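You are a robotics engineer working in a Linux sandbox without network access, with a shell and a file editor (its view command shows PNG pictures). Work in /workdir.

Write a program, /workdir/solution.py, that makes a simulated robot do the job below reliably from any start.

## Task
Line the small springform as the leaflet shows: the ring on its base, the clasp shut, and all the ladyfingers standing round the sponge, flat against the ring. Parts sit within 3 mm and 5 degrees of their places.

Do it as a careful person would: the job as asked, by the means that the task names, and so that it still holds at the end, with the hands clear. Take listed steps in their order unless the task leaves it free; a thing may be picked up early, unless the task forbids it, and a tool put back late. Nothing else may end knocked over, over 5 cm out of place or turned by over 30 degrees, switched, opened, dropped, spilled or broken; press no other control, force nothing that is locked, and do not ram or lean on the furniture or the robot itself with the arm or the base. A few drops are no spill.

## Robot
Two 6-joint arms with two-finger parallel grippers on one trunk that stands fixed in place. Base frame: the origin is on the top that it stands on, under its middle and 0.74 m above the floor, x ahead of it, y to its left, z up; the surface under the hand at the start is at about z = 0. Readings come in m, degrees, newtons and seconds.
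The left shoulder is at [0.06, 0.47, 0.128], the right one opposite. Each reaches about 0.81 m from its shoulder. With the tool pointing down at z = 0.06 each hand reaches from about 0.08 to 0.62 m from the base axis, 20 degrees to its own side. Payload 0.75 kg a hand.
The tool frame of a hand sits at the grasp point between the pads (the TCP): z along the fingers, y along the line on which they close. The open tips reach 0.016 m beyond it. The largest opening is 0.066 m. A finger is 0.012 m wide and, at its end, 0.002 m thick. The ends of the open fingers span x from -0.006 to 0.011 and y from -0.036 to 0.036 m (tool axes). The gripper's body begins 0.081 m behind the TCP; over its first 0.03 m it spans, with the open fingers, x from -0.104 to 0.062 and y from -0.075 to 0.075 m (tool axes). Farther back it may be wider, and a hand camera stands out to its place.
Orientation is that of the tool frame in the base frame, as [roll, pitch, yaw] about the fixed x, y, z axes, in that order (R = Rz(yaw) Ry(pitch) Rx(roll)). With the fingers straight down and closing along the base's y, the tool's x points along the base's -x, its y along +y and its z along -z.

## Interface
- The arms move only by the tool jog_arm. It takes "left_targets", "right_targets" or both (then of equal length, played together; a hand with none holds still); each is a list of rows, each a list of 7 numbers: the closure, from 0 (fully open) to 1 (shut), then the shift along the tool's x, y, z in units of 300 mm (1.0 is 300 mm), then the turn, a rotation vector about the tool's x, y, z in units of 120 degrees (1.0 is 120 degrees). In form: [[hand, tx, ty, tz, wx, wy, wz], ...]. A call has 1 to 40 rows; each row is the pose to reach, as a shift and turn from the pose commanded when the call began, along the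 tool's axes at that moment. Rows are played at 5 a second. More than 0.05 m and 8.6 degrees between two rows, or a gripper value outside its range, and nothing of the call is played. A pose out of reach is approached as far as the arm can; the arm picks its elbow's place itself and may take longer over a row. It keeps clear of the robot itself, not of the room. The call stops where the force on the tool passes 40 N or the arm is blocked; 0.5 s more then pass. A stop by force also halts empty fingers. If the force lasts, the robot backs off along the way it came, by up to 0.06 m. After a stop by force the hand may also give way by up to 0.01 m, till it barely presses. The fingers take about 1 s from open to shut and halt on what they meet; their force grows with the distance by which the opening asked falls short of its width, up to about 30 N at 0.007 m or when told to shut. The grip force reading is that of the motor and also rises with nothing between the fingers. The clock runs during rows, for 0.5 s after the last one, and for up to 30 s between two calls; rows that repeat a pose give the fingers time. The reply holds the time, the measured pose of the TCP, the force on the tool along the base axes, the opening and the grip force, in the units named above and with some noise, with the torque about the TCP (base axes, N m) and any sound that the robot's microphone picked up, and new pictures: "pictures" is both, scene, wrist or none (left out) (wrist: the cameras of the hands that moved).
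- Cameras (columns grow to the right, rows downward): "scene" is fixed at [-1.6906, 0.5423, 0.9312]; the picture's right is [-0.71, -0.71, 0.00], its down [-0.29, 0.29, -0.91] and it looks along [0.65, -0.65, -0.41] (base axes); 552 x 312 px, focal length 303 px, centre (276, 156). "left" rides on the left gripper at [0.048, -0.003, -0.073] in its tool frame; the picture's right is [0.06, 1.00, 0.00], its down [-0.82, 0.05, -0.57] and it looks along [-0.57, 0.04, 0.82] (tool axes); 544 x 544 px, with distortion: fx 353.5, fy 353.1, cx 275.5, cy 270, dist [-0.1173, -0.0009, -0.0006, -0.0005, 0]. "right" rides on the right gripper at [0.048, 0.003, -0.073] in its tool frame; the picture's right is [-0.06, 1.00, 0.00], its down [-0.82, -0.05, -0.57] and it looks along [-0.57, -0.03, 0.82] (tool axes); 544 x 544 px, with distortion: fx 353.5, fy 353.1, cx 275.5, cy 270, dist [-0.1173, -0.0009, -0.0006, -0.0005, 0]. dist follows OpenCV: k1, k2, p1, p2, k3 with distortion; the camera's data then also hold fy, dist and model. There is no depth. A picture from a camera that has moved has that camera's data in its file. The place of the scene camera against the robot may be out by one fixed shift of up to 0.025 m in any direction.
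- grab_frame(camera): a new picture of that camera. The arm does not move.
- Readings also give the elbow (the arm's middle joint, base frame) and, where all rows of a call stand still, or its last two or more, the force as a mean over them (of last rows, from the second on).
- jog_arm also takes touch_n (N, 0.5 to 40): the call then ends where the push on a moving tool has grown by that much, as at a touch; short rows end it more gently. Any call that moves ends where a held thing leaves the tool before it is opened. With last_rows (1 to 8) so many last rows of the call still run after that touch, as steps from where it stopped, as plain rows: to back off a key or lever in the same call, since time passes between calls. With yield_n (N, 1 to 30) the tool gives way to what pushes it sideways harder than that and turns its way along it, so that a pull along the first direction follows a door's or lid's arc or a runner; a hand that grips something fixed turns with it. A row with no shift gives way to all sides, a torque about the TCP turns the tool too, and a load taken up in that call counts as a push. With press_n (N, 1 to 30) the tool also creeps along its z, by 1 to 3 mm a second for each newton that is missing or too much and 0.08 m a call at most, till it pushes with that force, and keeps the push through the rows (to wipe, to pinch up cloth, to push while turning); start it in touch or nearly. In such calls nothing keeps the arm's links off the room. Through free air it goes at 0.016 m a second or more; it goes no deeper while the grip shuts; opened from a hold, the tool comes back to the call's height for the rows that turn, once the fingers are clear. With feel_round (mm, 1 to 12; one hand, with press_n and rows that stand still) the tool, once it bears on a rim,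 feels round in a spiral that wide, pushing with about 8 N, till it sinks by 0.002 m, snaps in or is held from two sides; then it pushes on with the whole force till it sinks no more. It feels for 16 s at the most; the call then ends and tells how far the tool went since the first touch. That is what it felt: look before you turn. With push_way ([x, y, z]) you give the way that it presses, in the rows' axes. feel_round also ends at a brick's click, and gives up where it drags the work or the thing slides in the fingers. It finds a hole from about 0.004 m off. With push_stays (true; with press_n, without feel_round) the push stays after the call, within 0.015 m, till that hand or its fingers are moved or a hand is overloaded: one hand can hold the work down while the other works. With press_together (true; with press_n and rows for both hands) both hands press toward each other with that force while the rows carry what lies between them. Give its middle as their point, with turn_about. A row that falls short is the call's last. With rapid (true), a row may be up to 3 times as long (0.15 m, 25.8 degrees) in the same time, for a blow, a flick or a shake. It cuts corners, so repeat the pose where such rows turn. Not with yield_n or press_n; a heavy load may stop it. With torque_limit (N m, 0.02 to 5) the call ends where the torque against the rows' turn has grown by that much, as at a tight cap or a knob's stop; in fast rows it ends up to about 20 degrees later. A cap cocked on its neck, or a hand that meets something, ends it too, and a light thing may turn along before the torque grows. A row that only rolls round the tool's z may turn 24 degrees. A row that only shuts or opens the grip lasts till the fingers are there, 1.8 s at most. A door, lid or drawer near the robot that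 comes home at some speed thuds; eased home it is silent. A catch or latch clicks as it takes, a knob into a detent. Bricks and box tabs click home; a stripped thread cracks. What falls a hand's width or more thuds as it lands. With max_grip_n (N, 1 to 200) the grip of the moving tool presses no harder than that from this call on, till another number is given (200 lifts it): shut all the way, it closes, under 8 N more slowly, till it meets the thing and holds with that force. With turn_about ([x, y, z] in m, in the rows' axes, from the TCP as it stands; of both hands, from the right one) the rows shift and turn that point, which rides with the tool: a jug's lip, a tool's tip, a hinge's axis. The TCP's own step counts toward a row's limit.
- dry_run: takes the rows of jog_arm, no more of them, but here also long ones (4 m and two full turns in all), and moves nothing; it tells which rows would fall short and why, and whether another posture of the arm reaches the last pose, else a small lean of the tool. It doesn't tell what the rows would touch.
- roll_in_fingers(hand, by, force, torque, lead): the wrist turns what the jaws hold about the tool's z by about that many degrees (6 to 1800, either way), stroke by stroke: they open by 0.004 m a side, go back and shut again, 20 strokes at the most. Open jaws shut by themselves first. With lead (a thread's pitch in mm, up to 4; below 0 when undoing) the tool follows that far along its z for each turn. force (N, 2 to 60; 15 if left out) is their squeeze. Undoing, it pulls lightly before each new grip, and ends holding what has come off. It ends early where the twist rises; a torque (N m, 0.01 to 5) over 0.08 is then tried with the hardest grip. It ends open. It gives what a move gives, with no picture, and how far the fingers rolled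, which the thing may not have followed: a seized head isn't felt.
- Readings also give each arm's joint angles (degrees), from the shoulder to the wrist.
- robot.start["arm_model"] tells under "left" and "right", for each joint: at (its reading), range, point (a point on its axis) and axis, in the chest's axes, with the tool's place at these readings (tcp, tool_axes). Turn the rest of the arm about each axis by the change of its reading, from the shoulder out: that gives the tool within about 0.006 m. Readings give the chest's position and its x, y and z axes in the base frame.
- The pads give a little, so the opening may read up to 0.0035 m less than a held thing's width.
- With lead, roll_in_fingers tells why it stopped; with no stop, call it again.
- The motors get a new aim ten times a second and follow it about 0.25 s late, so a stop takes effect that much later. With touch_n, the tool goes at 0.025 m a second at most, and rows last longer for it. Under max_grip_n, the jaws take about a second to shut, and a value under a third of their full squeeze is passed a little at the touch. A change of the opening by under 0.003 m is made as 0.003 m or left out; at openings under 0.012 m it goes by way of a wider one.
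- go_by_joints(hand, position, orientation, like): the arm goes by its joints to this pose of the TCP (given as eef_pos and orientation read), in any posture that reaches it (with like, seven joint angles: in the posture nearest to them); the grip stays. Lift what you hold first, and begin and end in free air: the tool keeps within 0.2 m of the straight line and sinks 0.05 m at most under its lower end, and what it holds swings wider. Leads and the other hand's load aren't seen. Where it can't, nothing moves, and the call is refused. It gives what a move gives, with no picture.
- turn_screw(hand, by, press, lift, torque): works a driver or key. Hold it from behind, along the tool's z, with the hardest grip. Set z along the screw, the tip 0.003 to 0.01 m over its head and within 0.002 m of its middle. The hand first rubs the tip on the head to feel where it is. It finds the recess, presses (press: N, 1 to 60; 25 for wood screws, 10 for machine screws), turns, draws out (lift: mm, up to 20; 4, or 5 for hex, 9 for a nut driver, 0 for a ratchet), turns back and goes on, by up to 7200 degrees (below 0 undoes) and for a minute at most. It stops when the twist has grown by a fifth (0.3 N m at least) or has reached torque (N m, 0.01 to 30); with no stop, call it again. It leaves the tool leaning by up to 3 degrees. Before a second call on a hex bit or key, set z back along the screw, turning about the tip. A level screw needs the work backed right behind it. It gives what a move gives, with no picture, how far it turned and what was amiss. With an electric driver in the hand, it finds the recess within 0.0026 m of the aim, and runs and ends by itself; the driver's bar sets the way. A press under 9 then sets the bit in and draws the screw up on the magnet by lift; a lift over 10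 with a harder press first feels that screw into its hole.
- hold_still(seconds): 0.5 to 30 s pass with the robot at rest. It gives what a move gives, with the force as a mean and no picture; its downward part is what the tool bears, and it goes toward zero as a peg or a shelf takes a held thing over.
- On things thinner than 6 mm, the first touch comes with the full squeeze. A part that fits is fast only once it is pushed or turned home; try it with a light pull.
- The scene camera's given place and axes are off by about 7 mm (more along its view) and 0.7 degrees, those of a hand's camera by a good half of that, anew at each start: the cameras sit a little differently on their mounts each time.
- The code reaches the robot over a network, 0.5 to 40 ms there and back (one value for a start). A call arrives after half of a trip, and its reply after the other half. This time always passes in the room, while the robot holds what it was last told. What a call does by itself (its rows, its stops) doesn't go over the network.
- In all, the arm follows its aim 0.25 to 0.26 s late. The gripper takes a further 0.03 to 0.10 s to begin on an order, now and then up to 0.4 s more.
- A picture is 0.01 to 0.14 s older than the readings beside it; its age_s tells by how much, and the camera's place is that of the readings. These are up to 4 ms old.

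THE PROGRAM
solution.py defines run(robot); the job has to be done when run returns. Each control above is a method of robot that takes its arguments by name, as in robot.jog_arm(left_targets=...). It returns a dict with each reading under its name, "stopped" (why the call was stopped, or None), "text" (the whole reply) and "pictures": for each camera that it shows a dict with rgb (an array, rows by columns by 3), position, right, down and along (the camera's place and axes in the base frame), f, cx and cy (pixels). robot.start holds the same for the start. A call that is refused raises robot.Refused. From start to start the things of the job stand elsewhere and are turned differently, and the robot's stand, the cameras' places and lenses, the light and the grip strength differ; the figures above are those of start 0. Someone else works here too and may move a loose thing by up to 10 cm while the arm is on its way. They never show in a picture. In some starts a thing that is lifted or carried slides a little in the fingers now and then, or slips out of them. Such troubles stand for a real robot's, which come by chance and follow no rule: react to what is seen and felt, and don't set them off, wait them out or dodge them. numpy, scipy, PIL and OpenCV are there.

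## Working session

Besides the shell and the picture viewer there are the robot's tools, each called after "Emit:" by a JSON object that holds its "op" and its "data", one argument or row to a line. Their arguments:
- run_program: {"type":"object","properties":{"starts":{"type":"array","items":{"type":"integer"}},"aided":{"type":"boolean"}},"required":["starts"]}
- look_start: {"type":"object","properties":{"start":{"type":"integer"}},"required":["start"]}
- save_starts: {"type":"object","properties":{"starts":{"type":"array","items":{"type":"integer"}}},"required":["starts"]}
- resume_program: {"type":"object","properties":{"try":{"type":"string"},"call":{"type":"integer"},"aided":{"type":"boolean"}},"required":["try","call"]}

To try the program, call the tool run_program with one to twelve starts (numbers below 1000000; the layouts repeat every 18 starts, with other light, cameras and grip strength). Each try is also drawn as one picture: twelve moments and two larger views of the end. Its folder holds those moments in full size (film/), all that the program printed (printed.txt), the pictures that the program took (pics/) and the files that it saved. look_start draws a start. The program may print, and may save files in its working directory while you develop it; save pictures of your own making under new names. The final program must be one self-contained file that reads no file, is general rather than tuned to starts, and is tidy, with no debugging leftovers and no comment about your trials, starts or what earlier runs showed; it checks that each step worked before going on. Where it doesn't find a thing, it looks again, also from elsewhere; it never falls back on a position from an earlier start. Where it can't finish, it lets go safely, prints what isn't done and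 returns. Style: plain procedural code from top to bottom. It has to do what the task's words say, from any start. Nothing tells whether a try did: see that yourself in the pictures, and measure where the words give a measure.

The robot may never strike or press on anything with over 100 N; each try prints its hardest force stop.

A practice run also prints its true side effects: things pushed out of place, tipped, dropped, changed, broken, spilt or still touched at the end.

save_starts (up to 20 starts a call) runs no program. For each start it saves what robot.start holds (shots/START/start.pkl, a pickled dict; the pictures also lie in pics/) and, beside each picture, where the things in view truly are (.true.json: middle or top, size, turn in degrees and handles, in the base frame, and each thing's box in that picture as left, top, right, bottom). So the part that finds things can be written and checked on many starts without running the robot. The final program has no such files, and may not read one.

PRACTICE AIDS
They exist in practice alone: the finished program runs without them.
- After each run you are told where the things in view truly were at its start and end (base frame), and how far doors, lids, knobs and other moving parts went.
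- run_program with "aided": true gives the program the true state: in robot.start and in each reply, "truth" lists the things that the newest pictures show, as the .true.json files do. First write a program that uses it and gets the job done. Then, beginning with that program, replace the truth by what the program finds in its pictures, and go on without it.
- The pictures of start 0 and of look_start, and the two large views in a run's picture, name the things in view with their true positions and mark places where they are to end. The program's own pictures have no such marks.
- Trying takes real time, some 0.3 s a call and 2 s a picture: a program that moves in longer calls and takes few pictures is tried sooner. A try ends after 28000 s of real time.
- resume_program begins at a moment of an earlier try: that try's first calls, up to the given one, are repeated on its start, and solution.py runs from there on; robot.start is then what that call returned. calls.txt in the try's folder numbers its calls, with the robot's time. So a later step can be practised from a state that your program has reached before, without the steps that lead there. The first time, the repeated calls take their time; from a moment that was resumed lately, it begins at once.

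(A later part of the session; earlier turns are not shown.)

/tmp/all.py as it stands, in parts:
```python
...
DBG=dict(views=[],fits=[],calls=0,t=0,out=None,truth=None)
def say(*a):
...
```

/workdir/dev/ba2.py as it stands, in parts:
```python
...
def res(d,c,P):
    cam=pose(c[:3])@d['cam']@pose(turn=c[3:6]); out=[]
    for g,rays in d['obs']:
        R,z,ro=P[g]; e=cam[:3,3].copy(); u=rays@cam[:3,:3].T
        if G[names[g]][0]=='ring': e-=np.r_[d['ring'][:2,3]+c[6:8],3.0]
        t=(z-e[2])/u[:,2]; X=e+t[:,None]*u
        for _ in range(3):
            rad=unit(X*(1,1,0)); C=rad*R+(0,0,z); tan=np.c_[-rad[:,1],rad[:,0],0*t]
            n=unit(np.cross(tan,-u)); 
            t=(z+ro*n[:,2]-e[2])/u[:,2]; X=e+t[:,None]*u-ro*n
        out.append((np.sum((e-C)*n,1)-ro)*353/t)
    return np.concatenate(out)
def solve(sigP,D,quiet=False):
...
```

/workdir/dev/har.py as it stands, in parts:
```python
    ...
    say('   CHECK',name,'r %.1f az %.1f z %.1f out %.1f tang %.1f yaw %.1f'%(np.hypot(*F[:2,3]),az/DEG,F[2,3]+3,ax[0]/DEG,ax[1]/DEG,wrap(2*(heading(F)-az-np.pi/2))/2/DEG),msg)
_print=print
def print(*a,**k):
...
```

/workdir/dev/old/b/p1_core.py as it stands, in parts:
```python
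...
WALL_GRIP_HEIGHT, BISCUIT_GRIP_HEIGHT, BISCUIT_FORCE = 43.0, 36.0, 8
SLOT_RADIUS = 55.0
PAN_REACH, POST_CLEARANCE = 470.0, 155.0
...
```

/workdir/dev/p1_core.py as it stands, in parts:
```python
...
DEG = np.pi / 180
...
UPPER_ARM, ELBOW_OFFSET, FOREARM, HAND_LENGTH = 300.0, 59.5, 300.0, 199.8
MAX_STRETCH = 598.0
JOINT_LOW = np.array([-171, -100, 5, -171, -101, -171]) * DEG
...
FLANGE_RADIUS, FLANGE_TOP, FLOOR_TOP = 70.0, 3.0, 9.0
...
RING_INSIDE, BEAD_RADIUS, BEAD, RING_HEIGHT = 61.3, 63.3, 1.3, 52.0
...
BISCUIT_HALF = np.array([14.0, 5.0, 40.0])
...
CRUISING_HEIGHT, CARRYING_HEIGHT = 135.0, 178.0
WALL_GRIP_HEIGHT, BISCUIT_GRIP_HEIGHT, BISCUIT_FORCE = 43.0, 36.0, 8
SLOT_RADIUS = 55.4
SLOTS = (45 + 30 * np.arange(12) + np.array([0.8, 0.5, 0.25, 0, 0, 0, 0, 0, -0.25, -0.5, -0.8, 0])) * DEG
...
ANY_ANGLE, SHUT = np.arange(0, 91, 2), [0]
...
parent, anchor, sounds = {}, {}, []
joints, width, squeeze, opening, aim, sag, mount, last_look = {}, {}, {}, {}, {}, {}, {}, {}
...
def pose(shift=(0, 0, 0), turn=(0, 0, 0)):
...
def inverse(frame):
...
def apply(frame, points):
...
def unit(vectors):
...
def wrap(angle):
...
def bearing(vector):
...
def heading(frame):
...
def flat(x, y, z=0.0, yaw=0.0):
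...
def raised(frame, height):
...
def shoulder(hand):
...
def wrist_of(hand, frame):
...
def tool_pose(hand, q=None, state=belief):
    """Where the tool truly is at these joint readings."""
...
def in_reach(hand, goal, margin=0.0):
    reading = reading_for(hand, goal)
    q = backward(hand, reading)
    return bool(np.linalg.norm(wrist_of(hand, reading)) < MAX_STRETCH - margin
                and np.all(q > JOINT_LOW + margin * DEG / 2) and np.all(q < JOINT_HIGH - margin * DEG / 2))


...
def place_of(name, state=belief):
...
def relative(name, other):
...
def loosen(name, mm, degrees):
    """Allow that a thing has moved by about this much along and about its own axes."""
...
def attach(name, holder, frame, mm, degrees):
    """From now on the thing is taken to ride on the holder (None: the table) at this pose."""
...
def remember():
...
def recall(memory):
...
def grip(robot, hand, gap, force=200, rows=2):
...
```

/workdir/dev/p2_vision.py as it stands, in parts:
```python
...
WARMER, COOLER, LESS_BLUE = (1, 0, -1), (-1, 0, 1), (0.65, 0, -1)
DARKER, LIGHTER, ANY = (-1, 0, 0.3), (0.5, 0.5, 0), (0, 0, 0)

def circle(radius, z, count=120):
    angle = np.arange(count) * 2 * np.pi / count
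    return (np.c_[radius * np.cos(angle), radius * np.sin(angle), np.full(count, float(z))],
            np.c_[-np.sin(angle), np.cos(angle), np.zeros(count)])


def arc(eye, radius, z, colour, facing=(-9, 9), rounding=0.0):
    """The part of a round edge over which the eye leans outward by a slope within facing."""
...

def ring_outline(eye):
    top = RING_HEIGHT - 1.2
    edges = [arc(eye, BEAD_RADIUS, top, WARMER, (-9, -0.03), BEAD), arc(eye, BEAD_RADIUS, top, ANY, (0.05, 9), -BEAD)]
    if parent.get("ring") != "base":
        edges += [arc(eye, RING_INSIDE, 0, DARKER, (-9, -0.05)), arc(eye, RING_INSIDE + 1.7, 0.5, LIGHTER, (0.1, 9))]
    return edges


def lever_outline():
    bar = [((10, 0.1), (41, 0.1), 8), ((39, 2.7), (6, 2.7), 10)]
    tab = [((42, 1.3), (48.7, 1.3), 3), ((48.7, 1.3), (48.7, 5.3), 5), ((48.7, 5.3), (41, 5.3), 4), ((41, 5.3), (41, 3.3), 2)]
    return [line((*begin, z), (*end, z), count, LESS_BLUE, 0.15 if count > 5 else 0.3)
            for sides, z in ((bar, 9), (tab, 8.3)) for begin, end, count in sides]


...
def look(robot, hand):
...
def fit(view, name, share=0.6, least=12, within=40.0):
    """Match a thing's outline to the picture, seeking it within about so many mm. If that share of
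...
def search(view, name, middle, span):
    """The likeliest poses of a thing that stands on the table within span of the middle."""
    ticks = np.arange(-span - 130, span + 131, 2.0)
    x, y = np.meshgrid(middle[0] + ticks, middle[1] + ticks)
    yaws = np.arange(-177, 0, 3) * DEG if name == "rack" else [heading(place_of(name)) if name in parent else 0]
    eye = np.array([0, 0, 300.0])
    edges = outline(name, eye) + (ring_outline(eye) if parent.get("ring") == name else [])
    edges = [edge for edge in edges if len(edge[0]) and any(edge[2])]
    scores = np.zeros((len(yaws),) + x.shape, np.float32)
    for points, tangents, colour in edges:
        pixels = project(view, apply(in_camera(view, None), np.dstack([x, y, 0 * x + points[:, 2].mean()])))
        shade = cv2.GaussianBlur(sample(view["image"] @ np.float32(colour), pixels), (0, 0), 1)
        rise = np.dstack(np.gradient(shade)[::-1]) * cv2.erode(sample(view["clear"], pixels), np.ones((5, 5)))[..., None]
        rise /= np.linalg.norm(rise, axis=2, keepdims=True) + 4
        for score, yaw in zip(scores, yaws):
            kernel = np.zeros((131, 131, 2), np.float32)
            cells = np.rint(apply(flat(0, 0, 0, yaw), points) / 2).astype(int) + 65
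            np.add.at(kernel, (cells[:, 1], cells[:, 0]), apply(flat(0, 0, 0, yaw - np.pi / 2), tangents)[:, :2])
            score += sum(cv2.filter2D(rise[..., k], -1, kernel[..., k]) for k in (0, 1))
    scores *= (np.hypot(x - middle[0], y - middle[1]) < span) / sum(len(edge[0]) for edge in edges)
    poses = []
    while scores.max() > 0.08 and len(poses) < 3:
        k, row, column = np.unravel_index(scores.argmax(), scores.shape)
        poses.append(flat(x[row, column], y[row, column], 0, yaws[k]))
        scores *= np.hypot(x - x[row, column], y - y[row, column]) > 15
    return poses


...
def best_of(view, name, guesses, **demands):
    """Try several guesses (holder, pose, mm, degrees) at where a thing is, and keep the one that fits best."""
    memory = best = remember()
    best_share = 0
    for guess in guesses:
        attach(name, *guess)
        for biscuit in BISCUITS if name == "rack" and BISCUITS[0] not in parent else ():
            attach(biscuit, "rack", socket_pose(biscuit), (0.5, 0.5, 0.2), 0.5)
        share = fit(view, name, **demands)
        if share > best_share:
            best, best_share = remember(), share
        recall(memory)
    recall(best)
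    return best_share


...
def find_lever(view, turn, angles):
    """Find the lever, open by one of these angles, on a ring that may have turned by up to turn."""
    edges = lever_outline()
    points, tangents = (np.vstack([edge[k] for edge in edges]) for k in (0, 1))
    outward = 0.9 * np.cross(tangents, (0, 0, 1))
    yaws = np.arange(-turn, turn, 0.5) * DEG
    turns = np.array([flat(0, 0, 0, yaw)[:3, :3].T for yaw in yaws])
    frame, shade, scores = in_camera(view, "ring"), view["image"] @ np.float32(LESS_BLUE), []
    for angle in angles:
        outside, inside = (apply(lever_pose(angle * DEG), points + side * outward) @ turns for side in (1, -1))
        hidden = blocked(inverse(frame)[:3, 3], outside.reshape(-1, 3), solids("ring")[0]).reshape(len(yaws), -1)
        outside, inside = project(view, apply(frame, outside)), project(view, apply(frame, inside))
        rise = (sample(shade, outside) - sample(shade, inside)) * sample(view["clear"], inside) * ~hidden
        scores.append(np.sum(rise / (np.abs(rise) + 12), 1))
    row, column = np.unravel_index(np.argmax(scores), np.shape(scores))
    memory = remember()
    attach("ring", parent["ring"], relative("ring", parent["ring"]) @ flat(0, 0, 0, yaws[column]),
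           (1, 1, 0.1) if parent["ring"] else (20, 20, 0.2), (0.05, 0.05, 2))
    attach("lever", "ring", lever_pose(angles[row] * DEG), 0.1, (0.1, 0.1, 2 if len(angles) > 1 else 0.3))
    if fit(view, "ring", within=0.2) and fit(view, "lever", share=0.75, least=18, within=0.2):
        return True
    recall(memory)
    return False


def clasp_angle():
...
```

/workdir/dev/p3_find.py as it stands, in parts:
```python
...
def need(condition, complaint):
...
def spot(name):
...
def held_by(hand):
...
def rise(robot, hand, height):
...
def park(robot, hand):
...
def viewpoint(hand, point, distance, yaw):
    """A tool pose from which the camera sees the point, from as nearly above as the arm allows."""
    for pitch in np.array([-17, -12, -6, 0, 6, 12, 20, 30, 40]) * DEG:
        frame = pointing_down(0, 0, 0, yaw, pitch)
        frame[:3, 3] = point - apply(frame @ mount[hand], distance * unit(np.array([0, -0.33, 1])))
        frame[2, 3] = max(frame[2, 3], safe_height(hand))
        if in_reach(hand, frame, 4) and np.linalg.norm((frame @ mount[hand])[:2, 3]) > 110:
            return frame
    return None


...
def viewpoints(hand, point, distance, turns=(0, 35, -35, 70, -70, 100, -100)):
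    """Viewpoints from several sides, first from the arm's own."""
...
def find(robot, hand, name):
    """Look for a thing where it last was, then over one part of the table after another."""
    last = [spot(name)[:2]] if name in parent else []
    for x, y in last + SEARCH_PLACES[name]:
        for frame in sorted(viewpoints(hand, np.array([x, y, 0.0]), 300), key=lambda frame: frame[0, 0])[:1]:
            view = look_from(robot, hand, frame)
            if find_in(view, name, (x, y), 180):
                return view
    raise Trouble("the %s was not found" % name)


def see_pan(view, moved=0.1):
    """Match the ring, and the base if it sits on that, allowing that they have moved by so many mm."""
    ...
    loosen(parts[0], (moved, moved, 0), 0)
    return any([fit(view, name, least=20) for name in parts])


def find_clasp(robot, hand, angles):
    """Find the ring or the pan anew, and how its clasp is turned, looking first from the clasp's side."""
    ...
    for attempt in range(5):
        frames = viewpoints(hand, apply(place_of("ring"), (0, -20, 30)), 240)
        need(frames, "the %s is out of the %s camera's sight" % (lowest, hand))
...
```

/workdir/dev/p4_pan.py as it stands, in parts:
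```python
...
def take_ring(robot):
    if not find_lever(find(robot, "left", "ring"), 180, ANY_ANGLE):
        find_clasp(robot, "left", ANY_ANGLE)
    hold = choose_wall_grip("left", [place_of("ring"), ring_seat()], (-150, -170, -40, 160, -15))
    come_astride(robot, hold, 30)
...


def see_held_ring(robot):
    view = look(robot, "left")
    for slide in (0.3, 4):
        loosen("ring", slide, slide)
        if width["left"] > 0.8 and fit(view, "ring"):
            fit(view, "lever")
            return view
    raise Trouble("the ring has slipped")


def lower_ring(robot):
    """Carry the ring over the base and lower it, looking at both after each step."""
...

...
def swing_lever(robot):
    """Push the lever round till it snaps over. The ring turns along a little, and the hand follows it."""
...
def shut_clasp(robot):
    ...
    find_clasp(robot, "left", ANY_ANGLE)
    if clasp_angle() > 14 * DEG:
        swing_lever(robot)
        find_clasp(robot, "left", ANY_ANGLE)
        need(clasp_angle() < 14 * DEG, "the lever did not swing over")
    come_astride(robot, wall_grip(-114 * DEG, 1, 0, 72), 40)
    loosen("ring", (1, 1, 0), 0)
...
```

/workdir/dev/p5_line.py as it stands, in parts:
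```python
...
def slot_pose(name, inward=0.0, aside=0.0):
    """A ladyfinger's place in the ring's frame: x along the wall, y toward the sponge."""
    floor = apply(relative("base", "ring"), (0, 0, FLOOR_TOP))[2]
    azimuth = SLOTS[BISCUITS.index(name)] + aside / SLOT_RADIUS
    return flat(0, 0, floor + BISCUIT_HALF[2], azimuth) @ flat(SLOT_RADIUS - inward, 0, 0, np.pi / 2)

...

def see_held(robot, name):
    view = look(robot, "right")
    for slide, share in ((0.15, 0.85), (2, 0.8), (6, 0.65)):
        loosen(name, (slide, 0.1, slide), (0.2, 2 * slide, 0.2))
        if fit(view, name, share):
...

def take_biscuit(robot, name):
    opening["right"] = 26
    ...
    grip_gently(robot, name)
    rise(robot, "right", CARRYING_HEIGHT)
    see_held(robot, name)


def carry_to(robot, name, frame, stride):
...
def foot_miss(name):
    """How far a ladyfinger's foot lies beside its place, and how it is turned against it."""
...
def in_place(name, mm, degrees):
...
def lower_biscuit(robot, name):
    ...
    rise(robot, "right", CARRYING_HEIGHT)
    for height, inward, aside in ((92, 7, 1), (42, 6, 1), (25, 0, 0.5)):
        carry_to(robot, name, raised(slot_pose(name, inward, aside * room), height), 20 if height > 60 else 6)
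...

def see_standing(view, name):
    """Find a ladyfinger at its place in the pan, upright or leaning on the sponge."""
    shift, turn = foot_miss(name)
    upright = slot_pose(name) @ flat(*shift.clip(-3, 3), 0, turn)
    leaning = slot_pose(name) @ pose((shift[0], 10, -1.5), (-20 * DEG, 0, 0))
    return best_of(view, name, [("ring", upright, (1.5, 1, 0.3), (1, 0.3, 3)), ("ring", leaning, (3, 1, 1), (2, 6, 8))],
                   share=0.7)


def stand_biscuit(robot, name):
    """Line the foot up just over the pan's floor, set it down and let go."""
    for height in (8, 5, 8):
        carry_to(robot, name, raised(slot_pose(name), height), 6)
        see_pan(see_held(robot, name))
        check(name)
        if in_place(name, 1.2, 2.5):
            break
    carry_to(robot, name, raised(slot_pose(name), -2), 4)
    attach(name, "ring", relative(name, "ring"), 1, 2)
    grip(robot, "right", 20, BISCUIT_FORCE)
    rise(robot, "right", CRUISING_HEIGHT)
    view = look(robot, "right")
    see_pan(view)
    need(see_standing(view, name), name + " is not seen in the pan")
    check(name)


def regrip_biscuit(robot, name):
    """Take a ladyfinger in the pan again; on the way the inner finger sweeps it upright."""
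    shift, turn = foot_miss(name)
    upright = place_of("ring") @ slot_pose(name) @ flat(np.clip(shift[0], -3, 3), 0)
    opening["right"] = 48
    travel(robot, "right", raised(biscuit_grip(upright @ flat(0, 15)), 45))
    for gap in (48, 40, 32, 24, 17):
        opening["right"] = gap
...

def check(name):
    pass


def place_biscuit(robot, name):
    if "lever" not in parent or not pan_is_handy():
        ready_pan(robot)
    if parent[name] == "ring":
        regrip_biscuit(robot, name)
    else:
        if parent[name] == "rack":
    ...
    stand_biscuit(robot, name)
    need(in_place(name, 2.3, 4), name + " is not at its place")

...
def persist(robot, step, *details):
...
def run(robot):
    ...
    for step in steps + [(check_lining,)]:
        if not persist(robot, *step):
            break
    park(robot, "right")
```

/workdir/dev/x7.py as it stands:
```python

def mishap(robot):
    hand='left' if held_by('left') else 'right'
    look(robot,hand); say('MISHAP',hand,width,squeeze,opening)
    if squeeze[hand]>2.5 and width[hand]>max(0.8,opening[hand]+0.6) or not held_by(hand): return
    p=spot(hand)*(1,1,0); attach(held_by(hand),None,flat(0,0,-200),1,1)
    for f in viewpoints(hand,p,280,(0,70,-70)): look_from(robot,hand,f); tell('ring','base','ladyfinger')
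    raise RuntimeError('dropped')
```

View /workdir/pics/a.png

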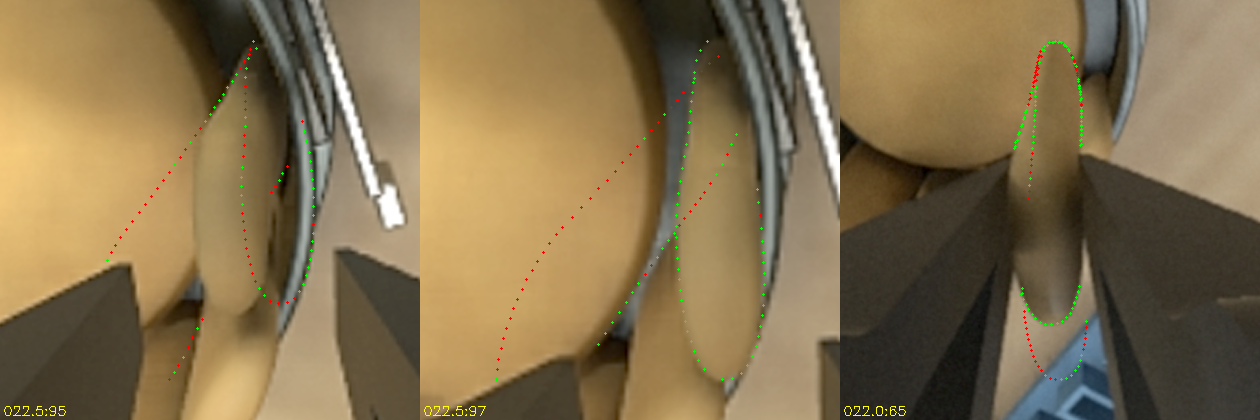

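```bash
cd /workdir/dev
cat > ed.py <<'E'
def edit(f,*pairs):
    s=open(f).read()
    for a,b in zip(pairs[::2],pairs[1::2]):
        if isinstance(a,tuple):
            i=s.index(a[0]); j=s.index(a[1],i+1) if a[1] else len(s); s=s[:i]+b+s[j:]
        else:
            assert s.count(a)==1,(f,s.count(a),a); s=s.replace(a,b)
    open(f,'w').write(s)
E
python3 - <<'E'
from ed import edit
edit('p1_core.py','SLOT_RADIUS = 55.4','SLOT_RADIUS = 55.0',
'MAX_STRETCH = 598.0','MAX_STRETCH, SHOULDER_CLEARANCE = 598.0, 178.0',
'''    return bool(np.linalg.norm(wrist_of(hand, reading)) < MAX_STRETCH - margin
''','''    beside = reading[:3, 3] - shoulder(hand)
    return bool(np.linalg.norm(wrist_of(hand, reading)) < MAX_STRETCH - margin
                and (beside[2] > -10 or np.linalg.norm(beside[:2]) > SHOULDER_CLEARANCE + 2 * margin)
''')
edit('p2_vision.py',('def ring_outline','def lever_outline'),'''def ring_outline(eye):
    top = RING_HEIGHT - 1.2
    edges = [arc(eye, BEAD_RADIUS, top, WARMER, (-9, -0.15), BEAD), arc(eye, BEAD_RADIUS, top, ANY, (-0.15, 0.08), BEAD),
             arc(eye, BEAD_RADIUS, top, ANY, (-0.1, 9), -BEAD)]
    if parent.get("ring") != "base":
        edges += [arc(eye, RING_INSIDE, 0, DARKER, (-9, -0.19)), arc(eye, RING_INSIDE + 1.7, 0.5, LIGHTER, (0.2, 9))]
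    return edges


''','def circle(radius, z, count=120)','def circle(radius, z, count=150)',
'if name in parent else 0]','if name in parent else -np.pi / 2]',
'''        if share > best_share:
            best, best_share = remember(), share
        recall(memory)
''','''        if share > best_share + 0.04:
            best, best_share = remember(), share
        recall(memory)
        if best_share > 0.93:
            break
''',
'''if fit(view, "ring", within=0.2) and''','''if fit(view, "ring", share=0.5, within=0.2) and''')
edit('p3_find.py',
'distance * unit(np.array([0, -0.33, 1]))','distance * unit(np.array([0, -0.22, 1]))',
'viewpoints(hand, np.array([x, y, 0.0]), 300)','viewpoints(hand, np.array([x + 30, y, 0.0]), 300)',
'for pitch in np.array([-17, -12,','for pitch in np.array([-22, -17, -12,',
'fit(view, name, least=20)','fit(view, name, share=0.5, least=20)',
'(0, -20, 30)), 240)','(0, -20, 30)), 250)')
edit('p4_pan.py','''    if not find_lever(find(robot, "left", "ring"), 180, ANY_ANGLE):
        find_clasp(robot, "left", ANY_ANGLE)
''','''    find(robot, "left", "ring")
    find_clasp(robot, "left", ANY_ANGLE)
''','(-150, -170, -40, 160, -15)','(-150, -170, -40, 160, -15, 130, 15, 100, 50)',
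('def see_held_ring','def lower_ring'),'''def see_held_ring(robot):
    view, held = look(robot, "left"), relative("ring", "left")
    guesses = [("left", held, slide, slide) for slide in (1, 4)]
    need(width["left"] > 0.8 and best_of(view, "ring", guesses, share=0.5), "the ring has slipped")
    fit(view, "lever", share=0.75, least=18)
    return view


''',
'''    if clasp_angle() > 14 * DEG:
        swing_lever(robot)
        find_clasp(robot, "left", ANY_ANGLE)
        need(clasp_angle() < 14 * DEG, "the lever did not swing over")
''','''    for _ in range(3):
        if clasp_angle() > 14 * DEG:
            swing_lever(robot)
            find_clasp(robot, "left", ANY_ANGLE)
    need(clasp_angle() <= 14 * DEG, "the lever did not swing over")
''')
edit('p5_line.py','''(0, 0, FLOOR_TOP))[2]''','''(0, 0, FLOOR_TOP + BISCUIT_HALF[2]))''','floor = apply','middle = apply','flat(0, 0, floor + BISCUIT_HALF[2], azimuth)','flat(*middle, azimuth)',
('def see_held','def take_biscuit'),'''def see_held(robot, name, least_slide=0.4):
    view, held = look(robot, "right"), relative(name, "right")
    guesses = [("right", held, (slide, least_slide, slide), (least_slide, 2 * slide, least_slide))
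               for slide in (least_slide, 3, 8)]
    need(best_of(view, name, guesses), name + " has slipped")
    return view


''','''    see_held(robot, name)


def carry''','''    see_held(robot, name, 1.3)


def carry''','(25, 0, 0.5)','(25, 0.7, 0.5)',
'''    rise(robot, "right", CARRYING_HEIGHT)
    for height, inward''','''    rise(robot, "right", CARRYING_HEIGHT)
    loosen("ring", (0.5, 0.5, 0), 0)
    for height, inward''',
('def see_standing','def regrip'),'''def see_standing(view, name):
    """Find a ladyfinger at its place in the pan: upright, leaning a little, or lying against the sponge."""
    shift, turn = foot_miss(name)
    upright = slot_pose(name) @ flat(*shift.clip(-3, 3), 0, np.clip(turn, -0.1, 0.1))
    guesses = [("ring", upright, (1.5, 1, 0.3), (1, 0.3, 3)),
               ("ring", upright @ pose((0, 4, 0), (-8 * DEG, 0, 0)), (2, 2, 1), (3, 3, 6)),
               ("ring", upright @ pose((0, 10, -1.5), (-20 * DEG, 0, 0)), (3, 1, 1), (2, 6, 8))]
    return best_of(view, name, guesses, share=0.7)


def stand_biscuit(robot, name):
    """Line the foot up just over the pan's floor and set it down; if it slides aside, do so again more lightly."""
    depth = 1.2
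    for _ in range(4):
        for height in (7, 4):
            carry_to(robot, name, raised(slot_pose(name), height), 6)
            see_pan(see_held(robot, name))
            check(name)
            if in_place(name, 1.2, 2.5):
                break
        carry_to(robot, name, raised(slot_pose(name), -depth), 4)
        if in_place(name, 1.4, 3):
            break
        depth = np.clip((slot_pose(name) - relative(name, "ring"))[2, 3], -2, depth)
    attach(name, "ring", relative(name, "ring"), 1, 2)
    grip(robot, "right", 20, BISCUIT_FORCE)
    rise(robot, "right", CRUISING_HEIGHT)
    view = look(robot, "right")
    see_pan(view)
    need(see_standing(view, name), name + " is not seen in the pan")
    check(name)


''','in_place(name, 2.3, 4)','in_place(name, 2.1, 4)',
'''        if not persist(robot, *step):
            break
    park(robot, "right")
''','''        if not persist(robot, *step) and (len(step) == 1 or held_by("right")):
            break
''')
edit('har.py',('def check','_print=print'),'''def check(name):
    O=inverse(flat(*spot('base')[:2],0,heading(place_of('ring')))); F=O@place_of(name); T=DBG['truth'] or []; msg=''
    for t in T: DBG[t['name']]=t
    az=bearing(F[:3,3]); ax=flat(0,0,0,-az)[:3,:3]@F[:3,2]
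    if T and 'small pan base' in DBG:
        yaw=DBG['small pan ring']['yaw']*DEG
        R=inverse(flat(*np.array(DBG['small pan base']['centre'][:2])*1000,0,yaw)); B=[(apply(R,np.array(t['centre'])*1000),t) for t in T if t['name']=='ladyfinger']
        if B: p,t=min(B,key=lambda b:np.linalg.norm(b[0]-F[:3,3])); msg='TRUE r %.1f az %.1f z %.0f tilt %s yaw %.1f dtool %.1f %.1f'%(np.hypot(*p[:2]),bearing(p)/DEG,p[2],t['tilt'],wrap(2*(t['yaw']*DEG-yaw-bearing(p)-np.pi/2))/2/DEG,*((p-F[:3,3])@(O@tool_pose('right'))[:3,:2]))
    say('   CHECK',name,'r %.1f az %.1f z %.1f out %.1f tang %.1f yaw %.1f'%(np.hypot(*F[:2,3]),az/DEG,F[2,3],ax[0]/DEG,ax[1]/DEG,wrap(2*(heading(F)-az-np.pi/2))/2/DEG),msg)
''')
edit('x7.py',"    look(robot,hand); say","    if not held_by(hand): return\n    look(robot,hand); say")
E
python3 mk.py x7.py
```

```text
(no output)
```

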